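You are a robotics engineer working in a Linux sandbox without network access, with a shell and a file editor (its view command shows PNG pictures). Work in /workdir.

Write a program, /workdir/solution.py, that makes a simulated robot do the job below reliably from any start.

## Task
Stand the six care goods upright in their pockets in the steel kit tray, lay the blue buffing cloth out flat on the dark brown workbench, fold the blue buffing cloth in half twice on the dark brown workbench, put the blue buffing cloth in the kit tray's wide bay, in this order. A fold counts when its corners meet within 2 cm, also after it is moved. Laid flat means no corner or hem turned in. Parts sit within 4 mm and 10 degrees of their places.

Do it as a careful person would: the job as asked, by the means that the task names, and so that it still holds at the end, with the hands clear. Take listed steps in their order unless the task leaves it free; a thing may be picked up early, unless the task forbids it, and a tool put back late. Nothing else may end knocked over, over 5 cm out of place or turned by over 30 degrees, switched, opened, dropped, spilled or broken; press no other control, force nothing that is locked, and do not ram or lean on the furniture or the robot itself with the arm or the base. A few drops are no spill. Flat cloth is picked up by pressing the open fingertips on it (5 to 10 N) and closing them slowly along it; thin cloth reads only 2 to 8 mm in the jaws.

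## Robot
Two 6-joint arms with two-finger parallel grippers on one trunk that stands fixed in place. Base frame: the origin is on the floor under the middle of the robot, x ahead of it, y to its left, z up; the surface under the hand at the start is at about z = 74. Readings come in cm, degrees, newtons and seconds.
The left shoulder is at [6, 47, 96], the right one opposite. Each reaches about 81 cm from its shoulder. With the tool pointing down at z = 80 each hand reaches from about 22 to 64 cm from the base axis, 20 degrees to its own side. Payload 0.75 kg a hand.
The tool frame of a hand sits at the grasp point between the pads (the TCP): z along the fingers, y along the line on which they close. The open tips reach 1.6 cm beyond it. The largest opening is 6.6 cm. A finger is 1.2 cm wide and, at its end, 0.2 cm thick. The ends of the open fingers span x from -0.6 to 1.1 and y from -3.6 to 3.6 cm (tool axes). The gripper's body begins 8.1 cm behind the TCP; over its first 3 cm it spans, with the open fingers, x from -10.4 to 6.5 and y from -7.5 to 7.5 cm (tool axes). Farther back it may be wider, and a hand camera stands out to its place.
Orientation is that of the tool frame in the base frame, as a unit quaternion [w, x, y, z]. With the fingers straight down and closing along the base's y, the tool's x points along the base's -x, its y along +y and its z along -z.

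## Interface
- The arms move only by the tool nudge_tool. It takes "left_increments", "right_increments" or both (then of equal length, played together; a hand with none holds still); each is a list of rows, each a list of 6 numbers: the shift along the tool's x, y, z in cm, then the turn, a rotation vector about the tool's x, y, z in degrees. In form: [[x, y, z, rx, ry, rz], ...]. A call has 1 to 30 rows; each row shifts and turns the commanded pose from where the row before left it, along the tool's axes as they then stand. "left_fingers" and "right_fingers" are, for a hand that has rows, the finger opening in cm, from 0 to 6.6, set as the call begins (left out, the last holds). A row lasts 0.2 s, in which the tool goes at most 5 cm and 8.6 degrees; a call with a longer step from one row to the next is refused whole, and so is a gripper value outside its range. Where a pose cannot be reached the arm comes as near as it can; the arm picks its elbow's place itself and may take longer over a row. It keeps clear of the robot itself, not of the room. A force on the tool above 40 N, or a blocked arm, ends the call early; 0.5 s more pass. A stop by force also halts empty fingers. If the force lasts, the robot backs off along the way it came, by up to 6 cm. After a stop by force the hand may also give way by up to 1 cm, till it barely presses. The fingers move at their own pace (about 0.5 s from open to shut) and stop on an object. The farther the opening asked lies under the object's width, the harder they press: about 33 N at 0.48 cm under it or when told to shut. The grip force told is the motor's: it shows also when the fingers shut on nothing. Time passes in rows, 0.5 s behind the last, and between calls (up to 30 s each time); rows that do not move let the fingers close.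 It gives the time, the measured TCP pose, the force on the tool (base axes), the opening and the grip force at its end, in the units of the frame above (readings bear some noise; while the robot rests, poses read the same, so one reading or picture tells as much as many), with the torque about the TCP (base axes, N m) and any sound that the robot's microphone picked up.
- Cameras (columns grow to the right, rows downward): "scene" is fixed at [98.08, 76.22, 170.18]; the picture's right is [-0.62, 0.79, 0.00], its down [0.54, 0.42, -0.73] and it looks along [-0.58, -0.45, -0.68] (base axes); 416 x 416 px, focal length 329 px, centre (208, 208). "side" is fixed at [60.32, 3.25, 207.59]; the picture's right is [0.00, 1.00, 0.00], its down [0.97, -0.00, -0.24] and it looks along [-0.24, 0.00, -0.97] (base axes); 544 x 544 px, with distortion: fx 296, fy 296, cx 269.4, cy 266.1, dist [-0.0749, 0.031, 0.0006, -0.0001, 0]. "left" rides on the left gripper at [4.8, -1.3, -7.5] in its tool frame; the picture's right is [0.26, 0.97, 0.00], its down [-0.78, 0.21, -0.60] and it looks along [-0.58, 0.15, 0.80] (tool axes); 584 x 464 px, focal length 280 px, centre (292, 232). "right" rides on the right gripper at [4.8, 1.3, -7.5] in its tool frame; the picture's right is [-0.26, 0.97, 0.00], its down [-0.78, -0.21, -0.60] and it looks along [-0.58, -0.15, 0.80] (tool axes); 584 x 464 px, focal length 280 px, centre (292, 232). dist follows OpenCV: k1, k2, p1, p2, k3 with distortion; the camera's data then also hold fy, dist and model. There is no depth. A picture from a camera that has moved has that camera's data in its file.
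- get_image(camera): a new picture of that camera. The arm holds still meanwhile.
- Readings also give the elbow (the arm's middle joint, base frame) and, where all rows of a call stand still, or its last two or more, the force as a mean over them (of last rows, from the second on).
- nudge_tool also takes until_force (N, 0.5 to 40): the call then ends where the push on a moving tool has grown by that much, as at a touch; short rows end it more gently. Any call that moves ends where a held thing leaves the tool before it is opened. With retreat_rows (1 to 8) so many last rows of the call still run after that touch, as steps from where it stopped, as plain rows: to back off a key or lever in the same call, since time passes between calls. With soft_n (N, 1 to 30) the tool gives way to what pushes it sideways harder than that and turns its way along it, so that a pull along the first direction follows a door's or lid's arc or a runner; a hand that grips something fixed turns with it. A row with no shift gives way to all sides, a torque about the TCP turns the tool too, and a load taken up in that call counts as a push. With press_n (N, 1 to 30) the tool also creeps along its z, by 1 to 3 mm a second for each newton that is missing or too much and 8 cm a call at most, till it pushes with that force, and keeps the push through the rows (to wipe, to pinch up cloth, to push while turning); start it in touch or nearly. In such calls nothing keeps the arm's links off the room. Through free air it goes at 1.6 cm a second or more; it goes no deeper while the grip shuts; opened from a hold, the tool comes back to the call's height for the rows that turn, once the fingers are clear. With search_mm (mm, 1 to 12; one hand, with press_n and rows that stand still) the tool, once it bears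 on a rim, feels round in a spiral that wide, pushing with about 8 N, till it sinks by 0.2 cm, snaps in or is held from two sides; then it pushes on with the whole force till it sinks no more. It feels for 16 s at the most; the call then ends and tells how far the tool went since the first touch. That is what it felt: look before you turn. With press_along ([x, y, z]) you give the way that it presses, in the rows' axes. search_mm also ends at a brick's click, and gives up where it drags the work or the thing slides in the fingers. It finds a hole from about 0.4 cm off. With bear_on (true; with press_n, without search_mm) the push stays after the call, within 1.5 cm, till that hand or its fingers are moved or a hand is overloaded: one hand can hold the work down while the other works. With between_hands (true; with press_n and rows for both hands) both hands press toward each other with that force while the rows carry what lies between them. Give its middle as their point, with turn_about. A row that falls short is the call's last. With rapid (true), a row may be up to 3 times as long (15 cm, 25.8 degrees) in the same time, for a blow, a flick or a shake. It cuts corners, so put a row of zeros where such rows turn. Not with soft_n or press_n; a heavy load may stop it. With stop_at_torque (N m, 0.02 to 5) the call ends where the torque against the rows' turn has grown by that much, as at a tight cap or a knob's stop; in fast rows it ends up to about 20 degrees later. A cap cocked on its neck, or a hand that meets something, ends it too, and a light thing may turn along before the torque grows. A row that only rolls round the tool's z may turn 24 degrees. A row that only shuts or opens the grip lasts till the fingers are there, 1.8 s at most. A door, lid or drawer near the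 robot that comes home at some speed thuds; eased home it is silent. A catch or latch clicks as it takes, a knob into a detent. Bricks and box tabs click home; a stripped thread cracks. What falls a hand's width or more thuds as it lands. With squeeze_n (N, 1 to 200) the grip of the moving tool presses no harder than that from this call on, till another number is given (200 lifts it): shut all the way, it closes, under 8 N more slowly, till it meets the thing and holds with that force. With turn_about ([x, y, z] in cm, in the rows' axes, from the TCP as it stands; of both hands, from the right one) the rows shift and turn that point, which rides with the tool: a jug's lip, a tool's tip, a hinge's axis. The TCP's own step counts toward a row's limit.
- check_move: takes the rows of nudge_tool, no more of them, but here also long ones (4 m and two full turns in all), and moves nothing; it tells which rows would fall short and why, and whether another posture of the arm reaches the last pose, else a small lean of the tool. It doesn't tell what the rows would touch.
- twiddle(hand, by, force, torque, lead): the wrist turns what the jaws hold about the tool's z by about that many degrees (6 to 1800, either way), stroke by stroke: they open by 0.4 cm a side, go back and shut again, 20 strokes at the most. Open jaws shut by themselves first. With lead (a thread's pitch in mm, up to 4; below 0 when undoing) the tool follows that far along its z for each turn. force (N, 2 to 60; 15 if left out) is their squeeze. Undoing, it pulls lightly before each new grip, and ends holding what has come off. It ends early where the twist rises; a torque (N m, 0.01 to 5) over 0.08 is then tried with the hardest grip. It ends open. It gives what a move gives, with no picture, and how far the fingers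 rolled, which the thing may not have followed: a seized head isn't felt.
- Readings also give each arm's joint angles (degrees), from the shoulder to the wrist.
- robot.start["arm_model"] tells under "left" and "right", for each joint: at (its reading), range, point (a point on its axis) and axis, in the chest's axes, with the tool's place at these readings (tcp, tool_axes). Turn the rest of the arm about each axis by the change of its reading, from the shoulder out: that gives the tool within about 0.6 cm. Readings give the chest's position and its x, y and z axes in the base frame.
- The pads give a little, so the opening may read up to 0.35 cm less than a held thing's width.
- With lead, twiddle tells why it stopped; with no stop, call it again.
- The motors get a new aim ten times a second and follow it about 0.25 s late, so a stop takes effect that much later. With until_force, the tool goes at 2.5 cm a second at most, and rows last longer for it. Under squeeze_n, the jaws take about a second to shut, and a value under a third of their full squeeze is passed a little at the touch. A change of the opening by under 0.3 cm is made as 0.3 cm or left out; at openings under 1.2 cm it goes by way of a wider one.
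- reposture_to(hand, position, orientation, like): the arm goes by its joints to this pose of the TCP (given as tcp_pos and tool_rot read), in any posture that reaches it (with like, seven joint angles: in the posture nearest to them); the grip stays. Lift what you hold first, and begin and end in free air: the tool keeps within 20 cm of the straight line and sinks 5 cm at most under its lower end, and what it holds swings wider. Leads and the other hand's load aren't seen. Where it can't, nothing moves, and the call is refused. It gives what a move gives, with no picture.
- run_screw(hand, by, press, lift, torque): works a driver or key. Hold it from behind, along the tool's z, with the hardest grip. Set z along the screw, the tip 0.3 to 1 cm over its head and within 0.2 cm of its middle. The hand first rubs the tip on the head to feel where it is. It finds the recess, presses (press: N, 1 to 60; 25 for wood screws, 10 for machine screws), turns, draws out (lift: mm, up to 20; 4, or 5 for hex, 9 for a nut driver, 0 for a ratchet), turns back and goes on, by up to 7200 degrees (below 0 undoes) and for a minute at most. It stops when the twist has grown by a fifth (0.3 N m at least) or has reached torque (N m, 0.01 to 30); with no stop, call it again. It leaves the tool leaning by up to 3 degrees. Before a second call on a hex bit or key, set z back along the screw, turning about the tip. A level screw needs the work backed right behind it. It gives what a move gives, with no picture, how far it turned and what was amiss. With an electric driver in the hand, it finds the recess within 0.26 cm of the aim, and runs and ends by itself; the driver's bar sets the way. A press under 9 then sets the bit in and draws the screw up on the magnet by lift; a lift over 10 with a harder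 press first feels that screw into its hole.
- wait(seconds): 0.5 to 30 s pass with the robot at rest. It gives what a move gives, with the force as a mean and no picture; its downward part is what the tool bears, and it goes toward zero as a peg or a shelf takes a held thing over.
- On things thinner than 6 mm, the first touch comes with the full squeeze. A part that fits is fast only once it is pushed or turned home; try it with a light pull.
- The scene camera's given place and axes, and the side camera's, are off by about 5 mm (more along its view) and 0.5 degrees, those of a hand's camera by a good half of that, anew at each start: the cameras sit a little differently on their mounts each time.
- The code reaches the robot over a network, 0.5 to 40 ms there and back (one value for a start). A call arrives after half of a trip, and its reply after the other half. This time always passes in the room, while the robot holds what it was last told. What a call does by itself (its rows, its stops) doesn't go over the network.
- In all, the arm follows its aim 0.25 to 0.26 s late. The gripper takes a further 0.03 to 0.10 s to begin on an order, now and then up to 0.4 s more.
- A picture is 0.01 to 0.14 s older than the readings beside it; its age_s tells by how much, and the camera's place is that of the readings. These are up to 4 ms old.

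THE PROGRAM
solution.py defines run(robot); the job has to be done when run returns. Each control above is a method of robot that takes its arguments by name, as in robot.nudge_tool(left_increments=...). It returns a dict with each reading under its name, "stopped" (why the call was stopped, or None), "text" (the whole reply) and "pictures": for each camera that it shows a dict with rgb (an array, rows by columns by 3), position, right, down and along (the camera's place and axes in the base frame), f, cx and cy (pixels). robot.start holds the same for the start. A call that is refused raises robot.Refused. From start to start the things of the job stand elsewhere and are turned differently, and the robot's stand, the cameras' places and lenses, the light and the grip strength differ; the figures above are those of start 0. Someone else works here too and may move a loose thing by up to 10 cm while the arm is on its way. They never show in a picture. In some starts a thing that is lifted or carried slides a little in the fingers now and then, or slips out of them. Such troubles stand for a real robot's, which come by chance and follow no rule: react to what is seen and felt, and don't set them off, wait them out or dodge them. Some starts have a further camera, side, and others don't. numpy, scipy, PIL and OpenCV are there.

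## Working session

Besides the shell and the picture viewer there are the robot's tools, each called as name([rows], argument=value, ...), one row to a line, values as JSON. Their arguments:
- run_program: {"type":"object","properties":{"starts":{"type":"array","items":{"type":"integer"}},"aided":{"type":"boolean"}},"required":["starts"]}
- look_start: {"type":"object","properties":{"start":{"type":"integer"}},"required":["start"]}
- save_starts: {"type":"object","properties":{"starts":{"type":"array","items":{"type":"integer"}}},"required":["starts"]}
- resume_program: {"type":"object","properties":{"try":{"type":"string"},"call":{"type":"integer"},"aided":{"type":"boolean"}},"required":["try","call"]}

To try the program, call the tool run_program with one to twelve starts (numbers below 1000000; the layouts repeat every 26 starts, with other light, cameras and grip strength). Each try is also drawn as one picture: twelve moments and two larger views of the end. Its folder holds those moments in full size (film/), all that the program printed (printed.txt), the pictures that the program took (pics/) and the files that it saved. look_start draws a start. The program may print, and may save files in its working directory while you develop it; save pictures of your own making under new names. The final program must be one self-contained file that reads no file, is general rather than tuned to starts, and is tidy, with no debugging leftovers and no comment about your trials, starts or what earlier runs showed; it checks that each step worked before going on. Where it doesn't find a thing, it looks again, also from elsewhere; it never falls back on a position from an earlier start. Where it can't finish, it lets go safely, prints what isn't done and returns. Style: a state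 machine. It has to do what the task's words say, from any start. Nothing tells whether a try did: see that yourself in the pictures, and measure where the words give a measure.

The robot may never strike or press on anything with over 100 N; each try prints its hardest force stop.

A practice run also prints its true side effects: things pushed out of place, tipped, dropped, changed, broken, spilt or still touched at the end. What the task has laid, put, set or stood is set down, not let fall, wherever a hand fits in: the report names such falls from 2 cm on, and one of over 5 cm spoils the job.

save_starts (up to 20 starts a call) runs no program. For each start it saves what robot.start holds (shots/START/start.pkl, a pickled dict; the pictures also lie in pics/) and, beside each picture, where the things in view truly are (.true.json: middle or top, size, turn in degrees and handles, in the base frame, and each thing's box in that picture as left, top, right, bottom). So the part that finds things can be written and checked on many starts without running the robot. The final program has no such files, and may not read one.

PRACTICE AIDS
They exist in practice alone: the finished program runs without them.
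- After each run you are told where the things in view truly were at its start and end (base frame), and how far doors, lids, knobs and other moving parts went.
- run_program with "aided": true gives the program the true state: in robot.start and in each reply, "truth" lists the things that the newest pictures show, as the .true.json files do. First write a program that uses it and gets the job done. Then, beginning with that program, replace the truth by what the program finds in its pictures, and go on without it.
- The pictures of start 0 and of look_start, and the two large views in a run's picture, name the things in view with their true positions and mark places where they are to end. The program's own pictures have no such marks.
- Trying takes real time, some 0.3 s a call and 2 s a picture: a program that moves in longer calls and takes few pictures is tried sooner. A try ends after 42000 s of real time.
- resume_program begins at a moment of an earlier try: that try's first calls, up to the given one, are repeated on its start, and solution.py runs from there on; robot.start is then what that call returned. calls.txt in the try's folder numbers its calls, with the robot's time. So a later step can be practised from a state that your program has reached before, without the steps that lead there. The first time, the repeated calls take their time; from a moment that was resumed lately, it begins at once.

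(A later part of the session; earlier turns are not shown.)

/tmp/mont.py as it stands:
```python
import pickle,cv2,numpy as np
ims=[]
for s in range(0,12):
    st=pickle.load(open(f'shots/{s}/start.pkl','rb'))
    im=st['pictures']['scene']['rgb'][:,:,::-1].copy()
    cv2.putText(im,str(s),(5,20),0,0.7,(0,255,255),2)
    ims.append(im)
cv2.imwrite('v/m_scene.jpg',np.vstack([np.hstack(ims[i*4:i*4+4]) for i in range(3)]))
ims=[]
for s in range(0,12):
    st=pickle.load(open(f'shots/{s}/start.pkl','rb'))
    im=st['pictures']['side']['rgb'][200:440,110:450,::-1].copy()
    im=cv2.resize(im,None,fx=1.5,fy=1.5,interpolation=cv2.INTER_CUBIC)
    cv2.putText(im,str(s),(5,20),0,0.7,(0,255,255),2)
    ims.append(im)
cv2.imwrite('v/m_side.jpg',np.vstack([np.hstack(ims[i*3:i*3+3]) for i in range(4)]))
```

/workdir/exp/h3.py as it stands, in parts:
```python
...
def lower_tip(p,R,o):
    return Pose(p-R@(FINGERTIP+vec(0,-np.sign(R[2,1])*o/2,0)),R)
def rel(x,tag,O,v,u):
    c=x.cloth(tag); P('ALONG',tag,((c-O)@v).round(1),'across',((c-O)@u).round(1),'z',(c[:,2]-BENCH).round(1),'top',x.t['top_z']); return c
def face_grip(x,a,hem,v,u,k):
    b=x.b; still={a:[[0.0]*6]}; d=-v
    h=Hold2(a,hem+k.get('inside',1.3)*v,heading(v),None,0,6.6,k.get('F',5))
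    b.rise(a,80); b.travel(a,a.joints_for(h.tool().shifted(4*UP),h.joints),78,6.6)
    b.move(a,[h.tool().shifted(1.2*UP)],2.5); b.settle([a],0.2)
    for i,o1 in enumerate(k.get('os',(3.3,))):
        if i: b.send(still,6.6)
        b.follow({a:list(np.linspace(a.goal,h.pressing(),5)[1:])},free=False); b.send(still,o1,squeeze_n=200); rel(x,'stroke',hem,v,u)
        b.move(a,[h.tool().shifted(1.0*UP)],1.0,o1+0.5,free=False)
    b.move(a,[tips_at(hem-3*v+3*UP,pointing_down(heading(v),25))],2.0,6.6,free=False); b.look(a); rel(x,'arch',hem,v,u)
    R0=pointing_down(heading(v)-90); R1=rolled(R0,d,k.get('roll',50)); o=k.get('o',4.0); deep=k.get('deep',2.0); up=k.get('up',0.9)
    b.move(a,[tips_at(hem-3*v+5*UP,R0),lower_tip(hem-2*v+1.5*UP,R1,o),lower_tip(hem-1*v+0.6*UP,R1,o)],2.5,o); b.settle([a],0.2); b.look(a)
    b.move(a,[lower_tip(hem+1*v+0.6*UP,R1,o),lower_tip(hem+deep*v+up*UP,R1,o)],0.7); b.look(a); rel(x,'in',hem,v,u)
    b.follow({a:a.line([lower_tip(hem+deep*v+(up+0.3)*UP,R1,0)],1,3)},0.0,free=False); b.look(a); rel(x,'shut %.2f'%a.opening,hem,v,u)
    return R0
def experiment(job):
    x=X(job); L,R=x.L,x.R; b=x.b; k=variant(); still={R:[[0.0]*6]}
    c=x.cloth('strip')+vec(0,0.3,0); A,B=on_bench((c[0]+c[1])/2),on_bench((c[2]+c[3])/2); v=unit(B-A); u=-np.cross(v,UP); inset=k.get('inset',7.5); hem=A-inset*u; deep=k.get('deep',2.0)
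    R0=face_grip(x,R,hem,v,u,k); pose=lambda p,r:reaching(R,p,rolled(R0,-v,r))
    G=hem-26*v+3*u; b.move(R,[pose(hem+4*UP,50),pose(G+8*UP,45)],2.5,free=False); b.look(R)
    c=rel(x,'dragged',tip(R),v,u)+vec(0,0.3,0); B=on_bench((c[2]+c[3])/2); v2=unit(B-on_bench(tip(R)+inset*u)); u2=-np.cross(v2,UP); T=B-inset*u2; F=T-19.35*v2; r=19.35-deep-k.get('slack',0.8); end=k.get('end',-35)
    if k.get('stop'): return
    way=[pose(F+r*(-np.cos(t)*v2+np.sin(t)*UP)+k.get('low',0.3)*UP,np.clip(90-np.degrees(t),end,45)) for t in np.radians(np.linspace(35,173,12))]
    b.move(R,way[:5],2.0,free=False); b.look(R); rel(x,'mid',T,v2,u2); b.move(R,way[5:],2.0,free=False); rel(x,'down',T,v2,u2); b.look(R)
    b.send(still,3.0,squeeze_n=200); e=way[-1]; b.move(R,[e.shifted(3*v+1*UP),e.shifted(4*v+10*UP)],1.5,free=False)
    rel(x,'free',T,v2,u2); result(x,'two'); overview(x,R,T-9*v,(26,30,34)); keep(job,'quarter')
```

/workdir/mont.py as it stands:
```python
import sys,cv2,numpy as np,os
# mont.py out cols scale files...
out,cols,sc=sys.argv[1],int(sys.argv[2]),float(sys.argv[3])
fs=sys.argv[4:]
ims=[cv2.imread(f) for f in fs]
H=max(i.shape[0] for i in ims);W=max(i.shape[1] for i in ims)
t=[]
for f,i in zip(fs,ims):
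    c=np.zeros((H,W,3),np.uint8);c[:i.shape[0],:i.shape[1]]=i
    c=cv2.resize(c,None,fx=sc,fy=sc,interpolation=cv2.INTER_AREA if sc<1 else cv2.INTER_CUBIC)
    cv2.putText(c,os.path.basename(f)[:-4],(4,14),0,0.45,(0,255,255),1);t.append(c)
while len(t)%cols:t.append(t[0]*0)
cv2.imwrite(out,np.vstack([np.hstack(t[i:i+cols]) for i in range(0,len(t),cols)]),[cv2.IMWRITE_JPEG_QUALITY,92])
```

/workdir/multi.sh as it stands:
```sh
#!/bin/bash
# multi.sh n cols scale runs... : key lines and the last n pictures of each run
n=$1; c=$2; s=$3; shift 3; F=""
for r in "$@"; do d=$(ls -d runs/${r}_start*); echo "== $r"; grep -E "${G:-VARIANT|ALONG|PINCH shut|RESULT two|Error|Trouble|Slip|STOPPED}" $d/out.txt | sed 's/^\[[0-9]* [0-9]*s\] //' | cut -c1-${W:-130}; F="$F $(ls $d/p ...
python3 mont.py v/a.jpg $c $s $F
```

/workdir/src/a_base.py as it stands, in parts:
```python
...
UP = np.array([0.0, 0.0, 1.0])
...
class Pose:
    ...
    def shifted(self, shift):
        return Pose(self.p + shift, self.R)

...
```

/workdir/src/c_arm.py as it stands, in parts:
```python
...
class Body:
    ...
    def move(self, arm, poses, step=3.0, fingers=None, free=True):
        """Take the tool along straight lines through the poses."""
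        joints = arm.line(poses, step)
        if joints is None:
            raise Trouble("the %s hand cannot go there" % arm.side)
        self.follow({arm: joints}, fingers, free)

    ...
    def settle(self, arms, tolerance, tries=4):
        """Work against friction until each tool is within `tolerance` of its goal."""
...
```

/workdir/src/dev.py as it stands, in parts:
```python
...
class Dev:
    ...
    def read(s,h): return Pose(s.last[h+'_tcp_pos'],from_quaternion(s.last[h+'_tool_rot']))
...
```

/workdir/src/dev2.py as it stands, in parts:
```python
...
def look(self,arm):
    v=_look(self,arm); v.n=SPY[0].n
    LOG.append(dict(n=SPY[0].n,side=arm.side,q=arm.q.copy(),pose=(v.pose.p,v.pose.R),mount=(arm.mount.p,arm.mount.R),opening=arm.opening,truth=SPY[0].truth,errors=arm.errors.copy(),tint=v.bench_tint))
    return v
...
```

```bash
cd /workdir && cat src/h_job.py; cat off.py
```

```text
# ---------------------------------------------------------------- the job

# x, y, z, heading of the camera, lean
SURVEY_POSES = ((42, 20, 106, -25, 20), (40, 50, 106, 10, 20), (40, 8, 108, -90, 10), (34, 8, 108, -150, -15))
MORE_SURVEY_POSES = ((50, 35, 104, 0, 10), (36, 50, 106, -90, 0), (40, 20, 106, 90, 0), (36, 30, 106, 180, -10))
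RIGHT_POSES = ((40, -12, 104, 45, 0), (36, -25, 102, -40, -10), (40, -14, 102, 140, 0), (44, -4, 100, 30, 30),
               (34, -18, 106, -110, 0))


class Job:
    """The state machine. Each state is a method that returns the next one."""

    def __init__(self, robot):
        self.body = Body(robot)
        self.left, self.right = self.body.arms
        self.calibration = self.world = self.grain = self.blank = None
        self.transfer = self.held = None
        self.attempts = collections.Counter()

    def run(self):
        state = self.wake
        while state:
            try:
                state = state()
            except Trouble as trouble:
                state = self.recover(state, trouble)

    def attempt(self, what, limit):
        """Count a try at something; false once it has been tried too often."""
        self.attempts[what] += 1
        return self.attempts[what] <= limit

    def visit(self, arm, poses):
        """Look from those of the poses, all high above the bench, that are in reach."""
        views = []
        for x, y, z, yaw, lean in poses:
            q = arm.joints_for(Pose([x, y, z], pointing_down(yaw, lean)), np.zeros(6))
            if q is not None:
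                self.body.travel(arm, q, fingers=OPEN)
                views.append(self.body.look(arm))
        return views

    # getting to know the bench and the arms

    def wake(self):
        for arm in self.body.arms:
            self.body.synchronise(arm)
        return self.find_tray

    def guess_tray(self):
        """The tray's rough place by the fixed cameras, or by the left hand's if they do not show it well."""
        for arm in self.body.arms:
            self.body.park(arm)
        guesses = [search_tray(self.body.picture(camera)) for camera in self.body.fixed_cameras]
        if max(score for score, _ in guesses) < 0.3 or not self.attempt("tray by the fixed cameras", 2):
            self.attempts["tray by the fixed cameras"] = 0
            guesses = [search_tray(view) for view in self.visit(self.left, MORE_SURVEY_POSES)]
        return max(guesses, key=lambda guess: guess[0])[1]

    def find_tray(self):
        for arm in self.body.arms:
            arm.errors[:] = 0
        self.calibration = Calibration(self.body.arms, self.guess_tray())
        return self.calibrate_left

    def calibrate_left(self):
        """Learn the left arm's faults from how it sees the tray from several sides."""
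        arm, calibration = self.left, self.calibration
        self.blank = self.body.look(arm)
        views, options, good = [self.blank], calibration.viewpoints(arm, self.blank), 0
        while good < 5:
            if not options or len(views) > good + 3:
                raise Trouble("the tray is not where it was seen")
            q, _ = options.pop(int(np.argmax([calibration.gain(arm, *option) for option in options])))
            self.body.travel(arm, q, fingers=OPEN)
            views.append(self.body.look(arm))
            align_view(views[-1], calibration.tray)
            share, information = fit_view(views[-1], calibration.tray)
            good += share > 0.7 and calibration.add(arm, views[-1], information)
        arm.mount = fit_mount(arm, views)
        self.world = World(calibration.tray)
        return self.survey

    def calibrate_right(self):
        """Learn the right arm's faults from the bench's mottle, as the left hand's camera charted it."""
        arm = self.right
        self.body.park(self.left)
        views, good = self.visit(arm, RIGHT_POSES), 0
        for view in views:
            view.pose = arm.camera_at(view.q)[0]
            matches, information = fit_to_bench(view, self.grain)
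            good += matches >= 12 and self.calibration.add(arm, view, information, of_tray=False)
        if good < 3:
            raise Trouble("the right hand's camera does not know the bench again")
        arm.mount = fit_mount(arm, views)
        self.body.park(arm)
        return self.choose

    def locate_tray(self):
        """Look at the whole tray with the empty left hand, and find it anew if it has been moved. Returns the view."""
        arm, world = self.left, self.world
        self.body.park(self.right)
        for tries in range(4):
            places = list(itertools.islice(arm.viewpoints(world.tray.apply([STRIP / 2, 0, FOAM]), (28, 33, 38), 87), 8))
            if not places:
                break
            self.body.travel(arm, places[tries * 3 % len(places)], fingers=OPEN)
            view = self.body.look(arm)
            world.tray_touched()
            if world.track_tray(view):
                return view
            world.move_tray(search_tray(view, world.tray.p[:2] - 34, world.tray.p[:2] + 34)[1])
            world.tray_touched(3)
            if world.track_tray(view):
                return view
            world.move_tray(self.guess_tray())
        raise Trouble("the tray is not found")

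    # the goods

    def seated(self, view, pocket):
        """The good that a view shows standing in a pocket, or None."""
        world, view = self.world, copy.copy(view)
        thing = world.in_pocket(pocket)
        seat, distance = thing.pose, norm(thing.middle - view.pose.p)
        for other in world.things:
            if other.pocket not in (None, pocket) and norm(other.middle - view.pose.p) < distance:
                view.hide(other.points, 2)
        if view.shows(view.project(thing.points[thing.points[:, 2] > FOAM])).mean() < 0.5:
            return None
        thing.fit(view, np.eye(3), (0.2, 0.2, 0.4, 2, 2, 2), 0.5)
        miss = seat.twist_to(thing.pose)
        P('  seated', pocket, '%.2f %.2f' % (thing.score, thing.sharpness), miss)
        least = 0.3 if any(other.pocket == pocket and other.checked for other in world.things) else 0.62
        return thing if thing.score > least and norm(miss[:2]) < 0.7 and miss[2] < 0.6 and norm(miss[3:5]) < 9 else None

    def identify(self, views):
        """Work out from the views which goods stand in their pockets and where the others are."""
        world = self.world
        world.things = [world.in_pocket(pocket, True) for pocket in range(len(POCKETS))
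                        if any(self.seated(view, pocket) for view in views)]
        for name, kind in KINDS.items():
            placed = [thing for thing in world.things if thing.kind is kind]
            lacking, loose = sum(pocket[0] == name for pocket in POCKETS) - len(placed), []
            for upright in (True, False):
                if sum(thing.score > 0.8 for thing in loose) < lacking:
                    for level, view in itertools.product((BENCH, FLOOR, FOAM), views):
                        loose += spot(view, kind, lambda p: world.on_bench(p) and world.level_at(p) == level, level, upright)
                    loose = distinct([thing for thing in loose if thing.score > 0.6
                                      and all(norm(thing.middle - other.middle) > 3 for other in placed)], views)
            world.things += loose[:lacking]

    def survey(self):
        """Find the tray and all the goods, in their pockets or not."""
        views = [self.locate_tray()] + self.visit(self.left, SURVEY_POSES)
        if self.grain is None:
            grains = [bench_grain(view) for view in views]
            self.grain = sum(grain for grain, _ in grains) / np.maximum(sum(bare for _, bare in grains), 1)
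        self.identify(views)
        if len(self.world.things) < len(POCKETS):
            views += self.visit(self.left, MORE_SURVEY_POSES)
            self.identify(views)
        self.world.chart(views)
        for t in self.world.things: P(t.kind.name, t.pocket, round(t.score, 2), t.middle, round(heading(t.pose.R[:, 0])), t.upright)
        return self.choose if self.right.mount is not self.right.given_mount else self.calibrate_right

    def choose(self):
        loose = [thing for thing in self.world.things if thing.pocket is None and self.attempts[thing.kind.name] < 14]
        self.transfer = plan_next(self.world, self.body.arms, loose)
        if self.transfer is None:
            done = sum(thing.pocket is not None for thing in self.world.things) == len(POCKETS)
            return self.finish if done or not self.attempt("look for more goods", 2) else self.survey
        self.attempts[self.transfer.thing.kind.name] += 1
        t = self.transfer; P('PLAN', t.thing.kind.name, t.arm.side, 'lean', t.lean, 'askew', t.askew, 'width', t.width, 'pocket', t.pocket, t.thing.middle, '->', t.target.p, 'cost %.1f' % t.cost)
        return self.approach

    def approach(self):
        """Bring the open hand near the thing and look at it closely."""
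        transfer, body = self.transfer, self.body
        arm, thing = transfer.arm, transfer.thing
        body.park(body.other(arm))
        body.rise(arm)
        body.travel(arm, transfer.viewpoint(self.blank), 85, transfer.wide)
        view, before = body.look(arm), thing.pose
        others = spot(view, thing.kind, lambda p: norm(p - thing.middle) < 4, thing.points[:, 2].min(), thing.upright)
        thing.refit(view)
        P('  close look %.2f' % thing.score, before.twist_to(thing.pose), [round(o.score, 2) for o in others])
        if others and others[0].score > max(thing.score + 0.03, 0.7):
            thing.pose = others[0].pose
            return self.choose
        if thing.score < 0.55:
            raise Trouble("the %s is not where it was seen" % thing.kind.name)
        if any(arm.joints_for(tool, transfer.joints) is None for tool in transfer.way_in()):
            return self.choose
        return self.grip

    def grip(self):
        """Lower the fingers round the thing, shut them and lift it a little."""
        transfer, body = self.transfer, self.body
        arm, thing = transfer.arm, transfer.thing
        high, standoff, tool = transfer.way_in()
        body.travel(arm, arm.joints_for(high, transfer.joints), 85)
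        body.move(arm, [standoff], 2.0)
        body.settle([arm], 0.4)
        view = body.look(arm)
        P('  standoff %.2f %.2f' % (view.shows(view.project(thing.points)).mean(), thing.agreement(view)))
        if view.shows(view.project(thing.points)).mean() > 0.5 and thing.agreement(view) < 0.35:
            raise Trouble("the %s is not under the hand" % thing.kind.name)
        body.move(arm, [tool], 1.0)
        before = thing.pose
        thing.fit(body.look(arm), np.eye(3), (1, 1, 0.2, 0.3, 0.3, 5 * bool(thing.kind.symmetry) + 0.1), 0.6)
        P('  at grasp %.2f %.2f' % (thing.score, thing.sharpness), before.twist_to(thing.pose), 'tool miss', arm.tool.twist_to(thing.pose @ transfer.approach))
        if thing.score < 0.45:
            raise Trouble("the %s is not between the fingers" % thing.kind.name)
        tool = thing.pose @ transfer.approach
        if norm(arm.tool.p - tool.p) > 0.3 and arm.joints_for(tool) is not None:
            body.move(arm, [tool], 0.6, free=False)
            body.settle([arm], 0.3)
        body.fingers([arm], 0.0, squeeze_n=thing.kind.squeeze)
        P('  gripped', arm.opening, arm.grip, arm.tool.twist_to(tool))
        if not transfer.width - 0.6 < arm.opening < transfer.width + 0.5 + abs(transfer.askew) / 20:
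            raise Trouble("the fingers did not close on the %s" % thing.kind.name)
        if transfer.askew:
            thing.pose = resting(thing.kind, about_z(transfer.askew) @ thing.pose.R, thing.middle[:2]).pose
            return self.release
        self.held = transfer.grasp.inverse()
        body.move(arm, [arm.tool_at(arm.goal).shifted(3.0 * UP)], 1.0, free=False)
        self.look_at_held()
        return self.carry

    def holds(self):
        return self.held is not None and self.transfer.arm.opening > self.transfer.width - 0.7

    def look_at_held(self):
        """Measure how the thing sits in the fingers; returns the view."""
        arm, kind = self.transfer.arm, self.transfer.thing.kind
        if not self.holds():
            raise Trouble("the %s has left the fingers" % kind.name)
        view, tool = self.body.look(arm), arm.tool
        thing = Thing(kind, tool @ self.held).refit_held(view, tool)
        before = self.held
        if thing.score > 0.45:
            self.held = tool.inverse() @ thing.pose
        LOG[-1]['held'] = (kind.name, thing.pose.p, thing.pose.R)
        P('  held %.2f %.2f' % (thing.score, thing.sharpness), before.twist_to(self.held), arm.opening)
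        view.hide(thing.points, 5)
        return view

    def carry(self):
        transfer = self.transfer
        arm = transfer.arm
        end = (transfer.target @ self.held.inverse()).shifted((3.6 if transfer.pocket is not None else 2.0) * UP)
        joints = arm.line(transfer.path(self.world, arm.tool_at(arm.goal), end, self.held), 2.2)
        if joints is None:
            high = arm.joints_for(end.shifted(6 * UP), np.zeros(6))
            if high is None:
                raise Trouble("the %s hand cannot carry the %s there" % (arm.side, transfer.thing.kind.name))
            self.body.rise(arm, 90)
            self.body.travel(arm, high, 90)
            self.body.move(arm, [end], 2.0)
        else:
            self.body.follow({arm: joints})
        return self.set_down if transfer.pocket is None else self.seat

    def set_down(self):
        """Stand the held thing on the bench."""
        transfer, body = self.transfer, self.body
        arm, kind = transfer.arm, transfer.thing.kind
        self.look_at_held()
        tool = transfer.target @ self.held.inverse()
        body.move(arm, [tool.shifted(1.0 * UP)], 1.2)
        body.settle([arm], 0.3)
        body.move(arm, [tool.shifted(-0.35 * UP)], 0.4, free=False)
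        transfer.thing.pose = resting(kind, transfer.target.R, (arm.tool @ self.held).apply(kind.middle)[:2]).pose
        P('  set down', (arm.tool @ self.held).p, arm.force)
        return self.release

    def seat(self):
        """Line the held thing up over its pocket by sight and ease it in, a corner first."""
        transfer, body, world = self.transfer, self.body, self.world
        arm, place = transfer.arm, world.tray.inverse() @ transfer.target
        tool_for = lambda pose: seat @ pose @ self.held.inverse()
        straight = lambda height: tool_for(Pose(height * UP, np.eye(3)))
        height = lambda: seat.local((arm.tool @ self.held).p)[2]
        seat = transfer.target
        for tries in range(5):
            world.tray_touched(1.0 if tries else 0.5)
            sighting = world.track_tray(self.look_at_held())
            for rise in (7, 12):
                if (not sighting or sighting[1] > 0.12) and arm.joints_for(straight(rise)) is not None:
                    body.move(arm, [straight(rise)], 2.0)
                    sighting = world.track_tray(self.look_at_held()) or sighting
            if not sighting:
                raise Trouble("the tray is not where it was seen")
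            seat, transfer.target = sighting[0] @ place, world.tray @ place
            entries = transfer.entries(world, self.held)
            if not entries:
                break
            above, *inward = entries[tries // 2 % len(entries)]
            body.move(arm, [tool_for(above.shifted(0.8 * UP))], 1.6)
            body.move(arm, [tool_for(above)], 0.5)
            sighting = world.track_tray(self.look_at_held()) or sighting
            seat = sighting[0] @ place
            P('  ABOVE', len(entries), turn_of(above.R), (seat.inverse() @ arm.tool @ self.held).twist_to(above), 'doubt %.2f' % sighting[1])
            body.move(arm, [tool_for(inward[0])], 0.3, free=False)
            P('  DIP', (seat.inverse() @ arm.tool @ self.held).twist_to(inward[0]), arm.force)
            body.move(arm, [tool_for(pose) for pose in inward[1:]], 0.35, free=False)
            self.look_at_held()
            P('  UPRIGHT', (seat.inverse() @ arm.tool @ self.held).twist_to(inward[-1]), arm.force)
            if height() < 1.55 and (arm.tool @ self.held).R[2, 2] > 0.985:
                lowest = max(0.05, FOAM + 0.1 - straight(0).apply(finger_points(1, 0))[:, 2].min())
                body.move(arm, [straight(0.7), straight(min(lowest, 0.7))], 0.4, free=False)
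                P('  HOME %.2f' % lowest, (seat.inverse() @ arm.tool @ self.held).p, arm.force)
                if height() < lowest + 0.6:
                    transfer.thing.pose, transfer.thing.pocket = transfer.target, transfer.pocket
                    return self.release
            body.move(arm, [arm.tool_at(arm.goal).shifted(2.4 * UP)], 0.6, free=False)
        raise Trouble("the %s does not go into its pocket" % transfer.thing.kind.name)

    def release(self):
        """Let go and back off; what was put in a pocket is checked."""
        transfer, body = self.transfer, self.body
        arm = transfer.arm
        body.fingers([arm], transfer.wide if transfer.pocket is None else transfer.loose)
        self.held = None
        body.move(arm, [transfer.standoff(arm.tool_at(arm.goal))], 1.2, free=False)
        body.rise(arm)
        if transfer.pocket is not None:
            body.fingers([arm], OPEN)
            close = body.look(arm)
            views = (close, self.locate_tray())
            P('  TRUE', [(t['centre'], t['yaw'], t['tilt']) for t in true(transfer.thing.kind.name)], self.world.tray.p)
            if not any(self.seated(view, transfer.pocket) for view in views):
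                raise Trouble("the %s does not sit in its pocket" % transfer.thing.kind.name)
            transfer.thing.checked = True
        return self.choose

    def put_aside(self):
        """Stand the held thing somewhere on the bench, to be taken anew."""
        transfer = copy.copy(self.transfer)
        arm = transfer.arm
        foot = (arm.tool @ self.held).apply(transfer.thing.kind.points)[:, 2].min()
        self.body.move(arm, [arm.tool_at(arm.goal).shifted(max(RIM + 0.4 - foot, 0) * UP)], 0.8, free=False)
        self.look_at_held()
        transfer.thing.pose, transfer.joints = arm.tool @ self.held, arm.goal
        transfer.grasp = transfer.approach = self.held.inverse()
        transfer = plan_standing(self.world, [transfer], self.left.shoulder[:2])
        if transfer is None:
            raise Trouble("there is no place to stand the %s" % self.transfer.thing.kind.name)
        self.transfer = transfer
        return self.carry

    # when a step fails

    def recover(self, state, trouble):
        P('TROUBLE', state.__name__, trouble)
        if not self.attempt("trouble", 14):
            return None
        if self.holds():
            return self.put_aside
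        return self.back_off

    def back_off(self):
        """Open the hands, lift them clear and look at everything anew."""
        self.held = None
        for arm in self.body.arms:
            if arm.tool.p[2] < 90 and self.transfer and arm is self.transfer.arm:
                self.body.fingers([arm], max(arm.opening, self.transfer.loose))
            self.body.rise(arm)
        return self.survey if self.world else self.find_tray

    def finish(self):
        P('DONE', [t.pocket for t in self.world.things])
        for arm in self.body.arms:
            self.body.rise(arm)
            self.body.park(arm)


def run(robot):
    Job(robot).run()
# offline harness: load a job checkpoint with the current sources
import sys,pickle,glob,os,time
for _f in sorted(glob.glob('/workdir/src/[a-z]_*.py')): exec(compile(open(_f).read(),_f,'exec'))
np.set_printoptions(linewidth=200,suppress=True,precision=2,legacy='1.25')
QUIET=[True]
def P(*a):
    if not QUIET[0]: print(*a)
class Loader(pickle.Unpickler):
    def persistent_load(s,p): return globals()[p[1]] if p[0]=='cls' else None if p[0]=='robot' else KINDS[p[1]]
def job_of(f):
    if isinstance(f,int): f=glob.glob('/workdir/runs/014_start%d/ck_*.pkl'%f)[0]
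    with open(f,'rb') as fh: pickle.load(fh); job=Loader(fh).load()
    job.world.to_cloth=distance_chart(job.world.bare&False)
    return job
def save(f,rgb): cv2.imwrite('v/'+f,np.ascontiguousarray(rgb[:,:,::-1]),[cv2.IMWRITE_JPEG_QUALITY,92])
```

```bash
cd /workdir && python3 - <<'E'
s=open('exp/h3.py').read()
a=s.index("    way=[pose(F+r*"); b=s.index("    b.move(R,way[:5]")
s=s[:a]+"""    sw=k.get('swing',0); ac=k.get('across',0)
    way=[pose(F+r*(-np.cos(t)*v2+np.sin(t)*UP)+0.3*UP+u2*(ac+sw)*min(1,np.degrees(t)/130),np.clip(90-np.degrees(t),end,45)) for t in np.radians(np.linspace(35,160,11))]
    way+=[pose(F+(r-0.3)*v2+3.0*UP+u2*(ac+0.8*sw),end),pose(F+r*v2+k.get('low',1.4)*UP+u2*ac,end)]
"""+s[b:]
open('exp/h3.py','w').write(s)
E
cat > variants.txt <<'E'
inset=7.5,swing=3
inset=5.5,swing=2,end=-20
inset=5.5,swing=0,across=0.7,end=-20
inset=4.5,swing=1.5,end=0
E
./mk.sh src/[a-h]_*.py src/dev2.py exp/cx.py exp/d3.py exp/d6.py exp/d8.py exp/h3.py
```

```text
(no output)
```

resume_program(try="089_start1", call=347, aided=true)

```text
start 1: the program ran to its end; ended at 495 s after 30 calls; force stops 0; side effects: ck cloth is still touched; picture: runs/093_start1/film.png
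truly, at the start (base frame, cm): steel kit tray middle [37.1, 32.0, 75.4], turned -91.0 degrees; polish bottle middle [59.5, 35.2, 78.4], turned -171.0 degrees; wax jar middle [62.9, 8.6, 76.0], turned -174.0 degrees; buffing bar middle [72.6, 32.4, 77.1], turned -46.0 degrees; buffing bar middle [60.2, 19.6, 77.1], turned 83.0 degrees; scouring block middle [75.7, 38.5, 76.3], turned 22.0 degrees; hand brush middle [60.2, 27.6, 76.5], turned -128.0 degrees; blue buffing cloth middle [47.2, -7.3, 76.7], its own corners [[48.4, -13.6, 74.2], [57.3, -13.3, 74.1], [50.3, -12.5, 79.3], [38.9, 1.7, 74.1]], 17% lying open; dark brown workbench top [60.0, -30.5, 74.0], turned -90.0 degrees; kit tray's wide bay top [37.0, 28.5, 74.4], turned -91.0 degrees
truly, at the end (base frame, cm): steel kit tray middle [37.2, 31.9, 75.4], turned -92.0 degrees; polish bottle middle [28.0, 41.8, 78.8], turned -169.0 degrees; wax jar middle [33.4, 41.6, 76.4], turned -125.0 degrees; buffing bar middle [38.8, 43.3, 77.5], turned -92.0 degrees; buffing bar middle [38.7, 39.5, 77.5], turned 89.0 degrees; scouring block middle [42.9, 41.4, 76.7], turned 88.0 degrees; hand brush middle [47.3, 41.2, 76.9], turned -92.0 degrees; blue buffing cloth middle [42.7, -23.3, 74.9], its own corners [[37.5, -24.4, 74.5], [39.6, -12.7, 76.0], [37.6, -13.2, 74.3], [39.4, -11.6, 74.1]], 29% lying open; dark brown workbench top [60.0, -30.5, 74.0], turned -90.0 degrees; kit tray's wide bay top [37.1, 28.4, 74.4], turned -92.0 degrees; washer middle [70.8, -34.7, 76.0], turned -90.0 degrees; sleeve nut middle [72.8, -32.5, 76.3], turned 36.0 degrees; sleeve nut middle [74.6, -31.7, 76.4], turned -83.0 degrees; washer middle [73.0, -36.3, 76.8], turned -90.0 degrees; sleeve nut middle [76.8, -30.6, 76.3],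 turned -16.0 degrees; wide washer middle [75.7, -33.0, 76.0], turned 131.0 degrees
EXC
```

resume_program(try="089_start1", call=347, aided=true)

```text
start 1: the program ran to its end; ended at 500 s after 35 calls; force stops 0; side effects: none; picture: runs/094_start1/film.png
truly, at the start (base frame, cm): steel kit tray middle [37.1, 32.0, 75.4], turned -91.0 degrees; polish bottle middle [59.5, 35.2, 78.4], turned -171.0 degrees; wax jar middle [62.9, 8.6, 76.0], turned -174.0 degrees; buffing bar middle [72.6, 32.4, 77.1], turned -46.0 degrees; buffing bar middle [60.2, 19.6, 77.1], turned 83.0 degrees; scouring block middle [75.7, 38.5, 76.3], turned 22.0 degrees; hand brush middle [60.2, 27.6, 76.5], turned -128.0 degrees; blue buffing cloth middle [47.2, -7.3, 76.7], its own corners [[48.4, -13.6, 74.2], [57.3, -13.3, 74.1], [50.3, -12.5, 79.3], [38.9, 1.7, 74.1]], 17% lying open; dark brown workbench top [60.0, -30.5, 74.0], turned -90.0 degrees; kit tray's wide bay top [37.0, 28.5, 74.4], turned -91.0 degrees
truly, at the end (base frame, cm): steel kit tray middle [37.2, 31.9, 75.4], turned -92.0 degrees; polish bottle middle [28.0, 41.8, 78.8], turned -169.0 degrees; wax jar middle [33.4, 41.6, 76.4], turned -125.0 degrees; buffing bar middle [38.8, 43.3, 77.5], turned -92.0 degrees; buffing bar middle [38.7, 39.5, 77.5], turned 89.0 degrees; scouring block middle [42.9, 41.4, 76.7], turned 88.0 degrees; hand brush middle [47.3, 41.2, 76.9], turned -92.0 degrees; blue buffing cloth middle [40.9, -22.8, 74.6], its own corners [[35.1, -12.9, 74.6], [34.4, -11.6, 74.8], [34.6, -14.5, 74.2], [35.2, -14.4, 74.1]], 26% lying open; dark brown workbench top [60.0, -30.5, 74.0], turned -90.0 degrees; kit tray's wide bay top [37.1, 28.4, 74.4], turned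 -92.0 degrees; washer middle [70.8, -34.7, 76.0], turned -90.0 degrees; sleeve nut middle [72.8, -32.5, 76.3], turned 36.0 degrees; washer middle [73.0, -36.3, 76.8], turned -90.0 degrees; sleeve nut middle [74.6, -31.7, 76.4], turned -83.0 degrees; wide washer middle [72.2, -39.5, 76.6], turned -88.0 degrees; washer middle [71.2, -42.3, 76.0], turned -90.0 degrees
```

resume_program(try="089_start1", call=347, aided=true)

```text
start 1: the program ran to its end; ended at 504 s after 35 calls; force stops 0; side effects: none; picture: runs/095_start1/film.png
truly, at the start (base frame, cm): steel kit tray middle [37.1, 32.0, 75.4], turned -91.0 degrees; polish bottle middle [59.5, 35.2, 78.4], turned -171.0 degrees; wax jar middle [62.9, 8.6, 76.0], turned -174.0 degrees; buffing bar middle [72.6, 32.4, 77.1], turned -46.0 degrees; buffing bar middle [60.2, 19.6, 77.1], turned 83.0 degrees; scouring block middle [75.7, 38.5, 76.3], turned 22.0 degrees; hand brush middle [60.2, 27.6, 76.5], turned -128.0 degrees; blue buffing cloth middle [47.2, -7.3, 76.7], its own corners [[48.4, -13.6, 74.2], [57.3, -13.3, 74.1], [50.3, -12.5, 79.3], [38.9, 1.7, 74.1]], 17% lying open; dark brown workbench top [60.0, -30.5, 74.0], turned -90.0 degrees; kit tray's wide bay top [37.0, 28.5, 74.4], turned -91.0 degrees
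truly, at the end (base frame, cm): steel kit tray middle [37.2, 31.9, 75.4], turned -92.0 degrees; polish bottle middle [28.0, 41.8, 78.8], turned -169.0 degrees; wax jar middle [33.4, 41.6, 76.4], turned -125.0 degrees; buffing bar middle [38.8, 43.3, 77.5], turned -92.0 degrees; buffing bar middle [38.7, 39.5, 77.5], turned 89.0 degrees; scouring block middle [42.9, 41.4, 76.7], turned 88.0 degrees; hand brush middle [47.3, 41.2, 76.9], turned -92.0 degrees; blue buffing cloth middle [41.2, -23.1, 74.5], its own corners [[35.5, -13.6, 74.5], [34.0, -12.8, 75.0], [34.5, -14.8, 74.2], [35.1, -14.7, 74.1]], 26% lying open; dark brown workbench top [60.0, -30.5, 74.0], turned -90.0 degrees; kit tray's wide bay top [37.1, 28.4, 74.4], turned -92.0 degrees; washer middle [70.8, -34.7, 76.0], turned -90.0 degrees; sleeve nut middle [72.8, -32.5, 76.3], turned 36.0 degrees; washer middle [73.0, -36.3, 76.8], turned -90.0 degrees; sleeve nut middle [74.6, -31.7, 76.4], turned -83.0 degrees; wide washer middle [72.2, -39.5, 76.6], turned -88.0 degrees; washer middle [71.2, -42.3, 76.0], turned -90.0 degrees
```

resume_program(try="089_start1", call=347, aided=true)

```text
start 1: the program ran to its end; ended at 502 s after 38 calls; force stops 0; side effects: none; picture: runs/096_start1/film.png
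truly, at the start (base frame, cm): steel kit tray middle [37.1, 32.0, 75.4], turned -91.0 degrees; polish bottle middle [59.5, 35.2, 78.4], turned -171.0 degrees; wax jar middle [62.9, 8.6, 76.0], turned -174.0 degrees; buffing bar middle [72.6, 32.4, 77.1], turned -46.0 degrees; buffing bar middle [60.2, 19.6, 77.1], turned 83.0 degrees; scouring block middle [75.7, 38.5, 76.3], turned 22.0 degrees; hand brush middle [60.2, 27.6, 76.5], turned -128.0 degrees; blue buffing cloth middle [47.2, -7.3, 76.7], its own corners [[48.4, -13.6, 74.2], [57.3, -13.3, 74.1], [50.3, -12.5, 79.3], [38.9, 1.7, 74.1]], 17% lying open; dark brown workbench top [60.0, -30.5, 74.0], turned -90.0 degrees; kit tray's wide bay top [37.0, 28.5, 74.4], turned -91.0 degrees
truly, at the end (base frame, cm): steel kit tray middle [37.2, 31.9, 75.4], turned -92.0 degrees; polish bottle middle [28.0, 41.8, 78.8], turned -169.0 degrees; wax jar middle [33.4, 41.6, 76.4], turned -125.0 degrees; buffing bar middle [38.8, 43.3, 77.5], turned -92.0 degrees; buffing bar middle [38.7, 39.5, 77.5], turned 89.0 degrees; scouring block middle [42.9, 41.4, 76.7], turned 88.0 degrees; hand brush middle [47.3, 41.2, 76.9], turned -92.0 degrees; blue buffing cloth middle [39.5, -23.1, 74.6], its own corners [[33.5, -29.5, 75.1], [36.0, -10.5, 74.8], [34.5, -14.2, 74.1], [38.4, -10.5, 74.1]], 32% lying open; dark brown workbench top [60.0, -30.5, 74.0], turned -90.0 degrees; kit tray's wide bay top [37.1, 28.4, 74.4], turned -92.0 degrees; washer middle [70.8, -34.7, 76.0], turned -90.0 degrees; sleeve nut middle [72.8, -32.5, 76.3], turned 36.0 degrees; washer middle [73.0, -36.3, 76.8], turned -90.0 degrees; sleeve nut middle [74.6, -31.7, 76.4], turned -83.0 degrees; wide washer middle [72.2, -39.5, 76.6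], turned -88.0 degrees; washer middle [71.2, -42.3, 76.0], turned -90.0 degrees
```

```bash
cd /workdir && G='VARIANT|ALONG (shut|down|free)|RESULT two|Error|Trouble|Slip|STOPPED' ./multi.sh 3 3 0.6 093 094 095 096
```

```text
== 093
VARIANT inset=7.5,swing=3
ALONG shut 0.18 [-0.3 -0.3 38.8 38.9] across [7.2 7.6 8.1 7.5] z [0.1 0.1 0.8 0.1] top 76.9
ALONG down [-12.2  -0.6  -1.1   0.7] across [7.3 6.5 8.4 6.7] z [0.5 1.9 0.3 0.1] top 78.6
    raise Trouble("the %s hand cannot go there" % arm.side)
<run_path>.Trouble: the right hand cannot go there
== 094
VARIANT inset=5.5,swing=2,end=-20
ALONG shut 0.27 [-0.  -0.3 38.9 39. ] across [4.4 5.6 6.1 5.4] z [1.9 1.3 0.8 0.1] top 76.6
ALONG down [-3.4 -3.6 -0.1 -0.2] across [2.9 4.6 5.8 5.3] z [4.7 3.6 0.1 0.1] top 78.7
ALONG free [ 1.3  2.7 -0.2 -0.2] across [5.3 6.  5.9 5.3] z [0.6 0.8 0.2 0.1] top 78.3
RESULT two [0.6 1.5 1.6 1.7 3.  3. ]
== 095
VARIANT inset=5.5,swing=0,across=0.7,end=-20
ALONG shut 0.27 [-0.3 -0.3 38.9 39. ] across [4.1 5.4 6.1 5.4] z [1.  0.1 0.8 0.1] top 76.6
ALONG down [-0.4  0.1 -0.5 -0.5] across [4.7 6.  6.  5.5] z [2.7 3.3 0.1 0.1] top 78.1
ALONG free [ 0.6  1.5 -0.5 -0.4] across [5.1 6.6 6.1 5.5] z [0.5 1.  0.2 0.1] top 76.8
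RESULT two [0.6 1.2 1.6 1.8 2.2 2.4]
== 096
VARIANT inset=4.5,swing=1.5,end=0
ALONG shut 0.18 [-0.2 -0.3 38.9 39. ] across [5.  5.6 5.1 4.4] z [0.6 0.4 0.8 0.1] top 76.3
ALONG down [-17.8  -1.8  -2.1   1.6] across [6.8 5.3 6.3 2.6] z [0.8 4.  0.1 0.1] top 78.0
ALONG free [-17.5   1.5  -2.2   1.6] across [6.9 5.1 6.4 2.7] z [1.1 0.8 0.1 0.1] top 76.8
RESULT two [ 2.5  4.1  5.4 15.4 19.2 19.6]
```

View /workdir/v/a.jpg

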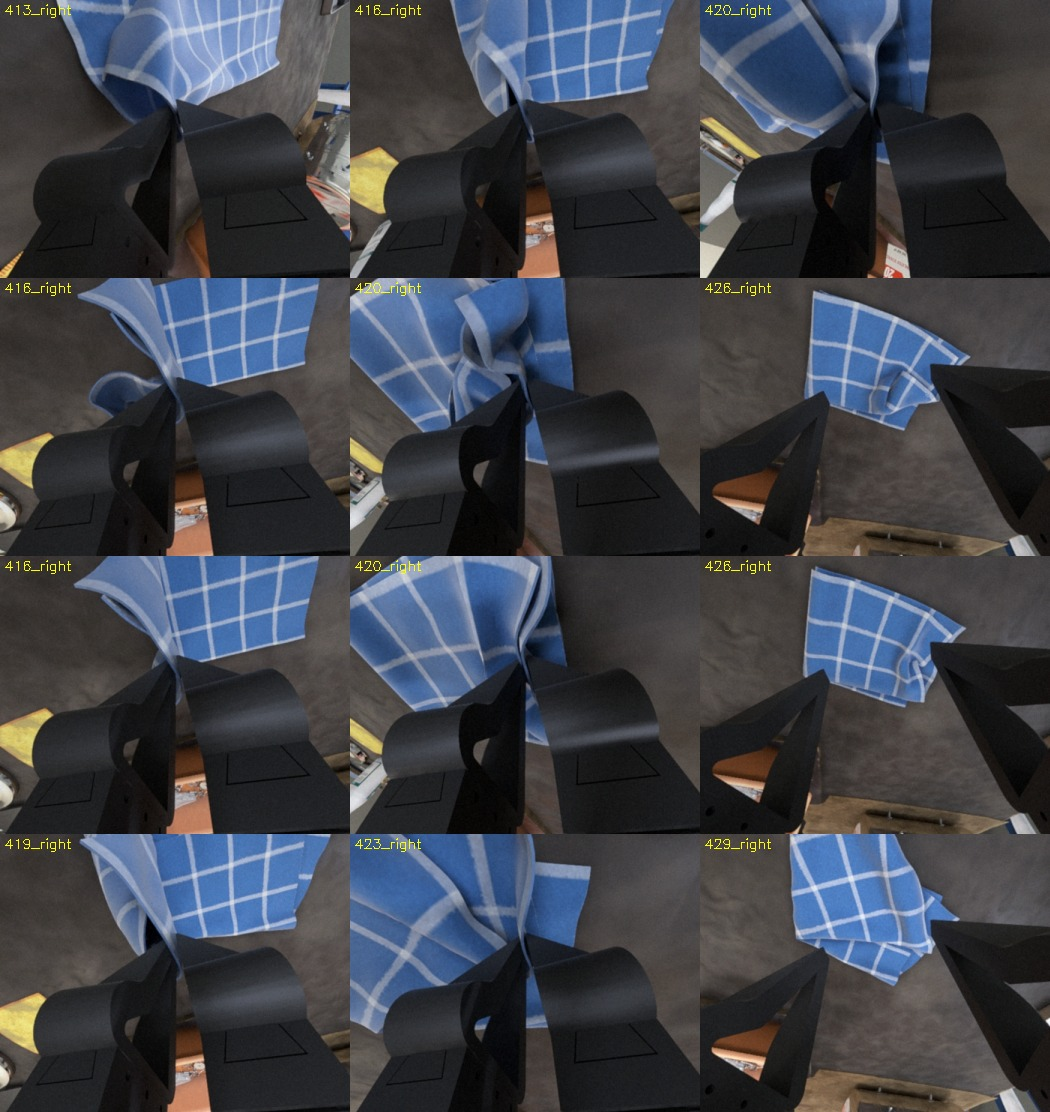

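```bash
cd /workdir && for r in 092 093 094 096; do grep -E 'ALONG (stroke|arch|in)' runs/${r}_start1/out.txt | cut -c11-130; done; F=""; for r in 092 093 094 096; do F="$F $(ls runs/${r}_start1/pics/*right.png | sort -V | head -4)"; done; python3 mont.py v/a.jpg 4 0.6 $F
```

```text
 ALONG stroke [-0.5 -0.4 38.8 38.9] across [5.4 5.8 8.2 7.5] z [0.3 0.2 0.8 0.1] top 75.7
 ALONG arch [-0.5 -0.4 38.8 38.9] across [6.4 6.9 8.2 7.5] z [0.2 0.1 0.8 0.1] top 75.7
 ALONG in [-0.5 -0.4 38.8 38.9] across [6.1 6.7 8.2 7.5] z [0.2 0.1 0.8 0.1] top 76.4
 ALONG stroke [-0.5 -0.4 38.8 38.9] across [5.3 5.9 8.2 7.5] z [0.3 0.2 0.8 0.1] top 75.7
 ALONG arch [-0.3 -0.3 38.8 38.9] across [6.9 7.4 8.1 7.5] z [0.2 0.1 0.8 0.1] top 75.7
 ALONG in [-0.3 -0.3 38.8 38.9] across [6.6 7.1 8.1 7.5] z [0.1 0.1 0.8 0.1] top 76.2
 ALONG stroke [-0.4 -0.2 38.9 39. ] across [3.  3.9 6.1 5.4] z [0.1 0.1 0.8 0.1] top 76.4
 ALONG arch [-0.4 -0.2 38.9 39. ] across [4.4 5.4 6.1 5.4] z [0.1 0.1 0.8 0.1] top 75.8
 ALONG in [-0.  -0.  38.9 39. ] across [4.1 5.2 6.1 5.4] z [0.4 0.1 0.8 0.1] top 76.2
 ALONG stroke [-0.4 -0.2 38.9 39. ] across [2.2 3.1 5.1 4.4] z [0.1 0.1 0.8 0.1] top 75.9
 ALONG arch [-0.2 -0.1 38.9 39. ] across [4.3 4.9 5.1 4.4] z [0.1 0.1 0.8 0.1] top 75.9
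 ALONG in [-0.1  0.  38.9 39. ] across [4.  4.8 5.1 4.4] z [0.2 0.1 0.8 0.1] top 76.4
```

View /workdir/v/a.jpg

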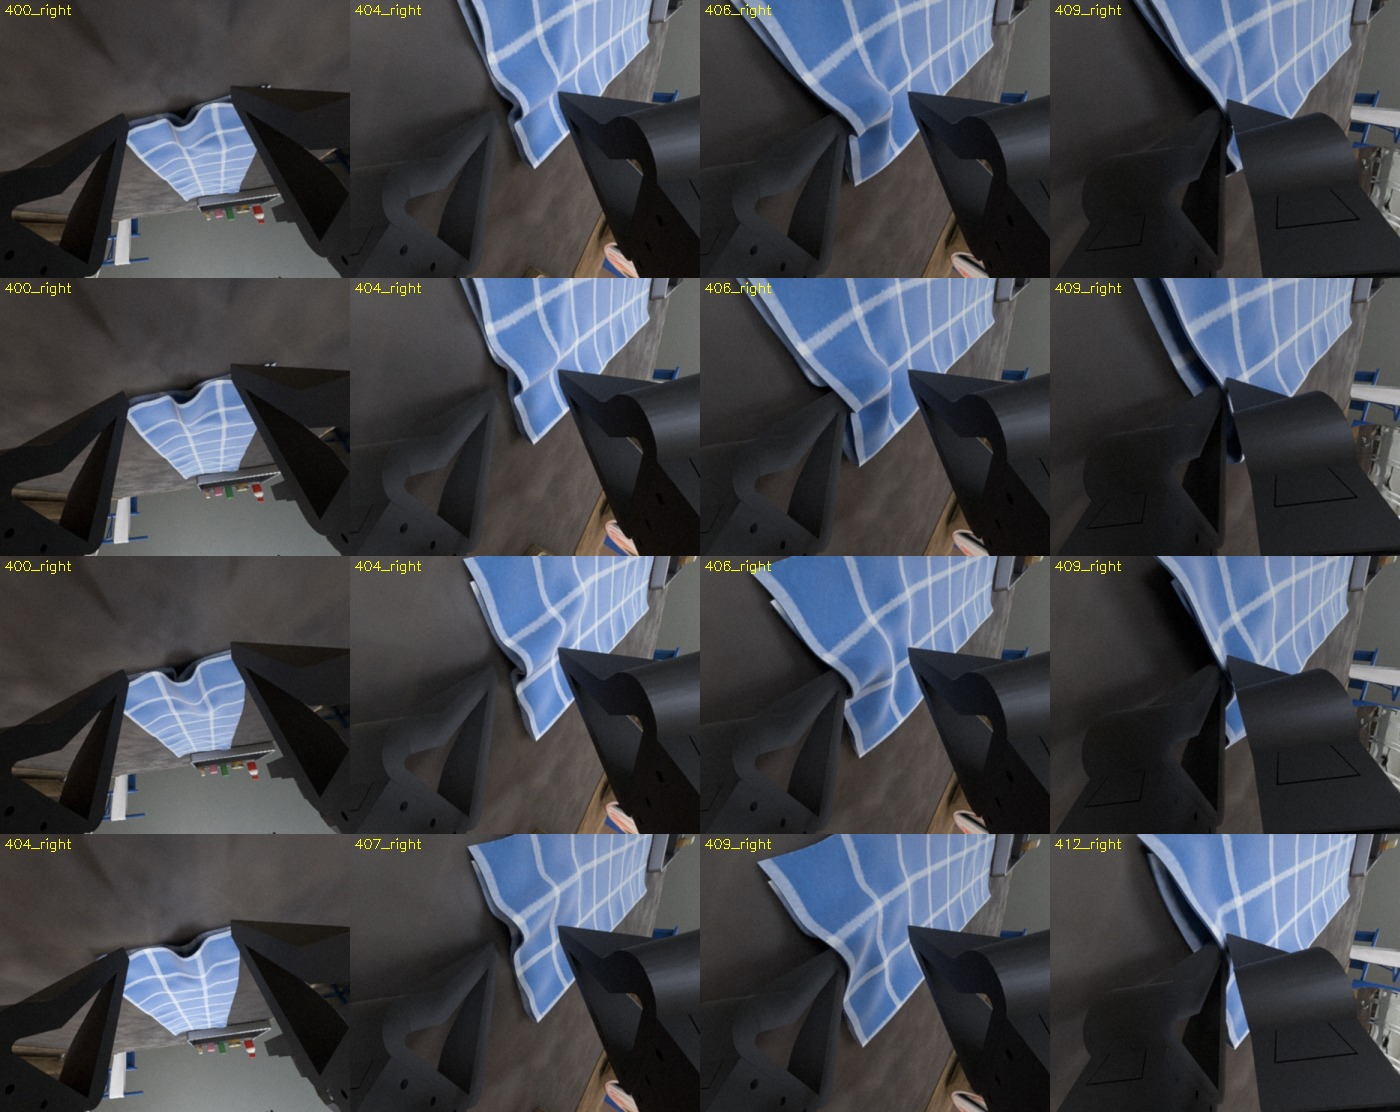

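```bash
cd /workdir && python3 - <<'E'
s=open('exp/h3.py').read()
s=s.replace("lower_tip(hem-1*v+0.6*UP,R1,o)],2.5,o); b.settle([a],0.2); b.look(a)","lower_tip(hem-1.5*v+0.5*UP,R1,o)],2.5,o); b.settle([a],0.2); z0=k.get('z0',-0.1)")
s=s.replace("b.move(a,[lower_tip(hem+1*v+0.6*UP,R1,o),lower_tip(hem+deep*v+up*UP,R1,o)],0.7); b.look(a)","b.move(a,[lower_tip(hem-1*v+z0*UP,R1,o),lower_tip(hem+0.8*v+z0*UP,R1,o),lower_tip(hem+deep*v+up*UP,R1,o)],0.6,free=False); b.look(a)")
s=s.replace("G=hem-26*v+3*u","G=hem-k.get('drag',30)*v+3*u").replace("np.clip(90-np.degrees(t),end,45)","np.clip(90-k.get('lead',0)-np.degrees(t),end,45)").replace("end=k.get('end',-35)","end=k.get('end',-45)")
s=s.replace("b.move(R,way[5:],2.0,free=False);","b.move(R,way[5:10],2.0,free=False); b.look(R); rel(x,'over',T,v2,u2); b.move(R,way[10:],1.5,free=False);")
s=s.replace("b.move(R,[e.shifted(3*v+1*UP),e.shifted(4*v+10*UP)],1.5,free=False)","b.move(R,[pose(T+0.5*v2+2.5*UP,end),pose(T+1*v2+10*UP,0)],1.5,free=False)")
s=s.replace("k.get('slack',0.8)","k.get('slack',1.2)").replace("; b.look(a); rel(x,'shut","; rel(x,'shut").replace("free=False); b.look(R)\n    c=rel(x,'dragged'","free=False)\n    c=rel(x,'dragged'")
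open('exp/h3.py','w').write(s)
E
cat > variants.txt <<'E'
inset=7.5,swing=2
inset=7.5,swing=2,os=(3.3,3.6),lead=25
inset=7.5,swing=0,across=1.0,os=(3.3,3.6)
inset=8.0,swing=2,lead=25,os=(2.8,)
E
./mk.sh src/[a-h]_*.py src/dev2.py exp/cx.py exp/d3.py exp/d6.py exp/d8.py exp/h3.py
```

```text
(no output)
```

resume_program(try="089_start1", call=347, aided=true)

```text
start 1: the program ran to its end; ended at 505 s after 35 calls; force stops 0; side effects: none; picture: runs/097_start1/film.png
truly, at the start (base frame, cm): steel kit tray middle [37.1, 32.0, 75.4], turned -91.0 degrees; polish bottle middle [59.5, 35.2, 78.4], turned -171.0 degrees; wax jar middle [62.9, 8.6, 76.0], turned -174.0 degrees; buffing bar middle [72.6, 32.4, 77.1], turned -46.0 degrees; buffing bar middle [60.2, 19.6, 77.1], turned 83.0 degrees; scouring block middle [75.7, 38.5, 76.3], turned 22.0 degrees; hand brush middle [60.2, 27.6, 76.5], turned -128.0 degrees; blue buffing cloth middle [47.2, -7.3, 76.7], its own corners [[48.4, -13.6, 74.2], [57.3, -13.3, 74.1], [50.3, -12.5, 79.3], [38.9, 1.7, 74.1]], 17% lying open; dark brown workbench top [60.0, -30.5, 74.0], turned -90.0 degrees; kit tray's wide bay top [37.0, 28.5, 74.4], turned -91.0 degrees
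truly, at the end (base frame, cm): steel kit tray middle [37.2, 31.9, 75.4], turned -92.0 degrees; polish bottle middle [28.0, 41.8, 78.8], turned -169.0 degrees; wax jar middle [33.4, 41.6, 76.4], turned -125.0 degrees; buffing bar middle [38.8, 43.3, 77.5], turned -92.0 degrees; buffing bar middle [38.7, 39.5, 77.5], turned 89.0 degrees; scouring block middle [42.9, 41.4, 76.7], turned 88.0 degrees; hand brush middle [47.3, 41.2, 76.9], turned -92.0 degrees; blue buffing cloth middle [44.3, -27.5, 74.6], its own corners [[41.2, -19.4, 74.4], [44.3, -19.7, 74.4], [38.2, -17.6, 74.4], [38.8, -17.7, 74.1]], 26% lying open; dark brown workbench top [60.0, -30.5, 74.0], turned -90.0 degrees; kit tray's wide bay top [37.1, 28.4, 74.4], turned -92.0 degrees; washer middle [70.8, -34.7, 76.0], turned -90.0 degrees; sleeve nut middle [72.8, -32.5, 76.3], turned 36.0 degrees; washer middle [73.0, -36.3, 76.8], turned -90.0 degrees; wide washer middle [72.2, -39.5, 76.6], turned -88.0 degrees; washer middle [71.2, -42.3, 76.0], turned -90.0 degrees; sleeve nut middle [74.6, -31.7, 76.4], turned -83.0 degrees
```

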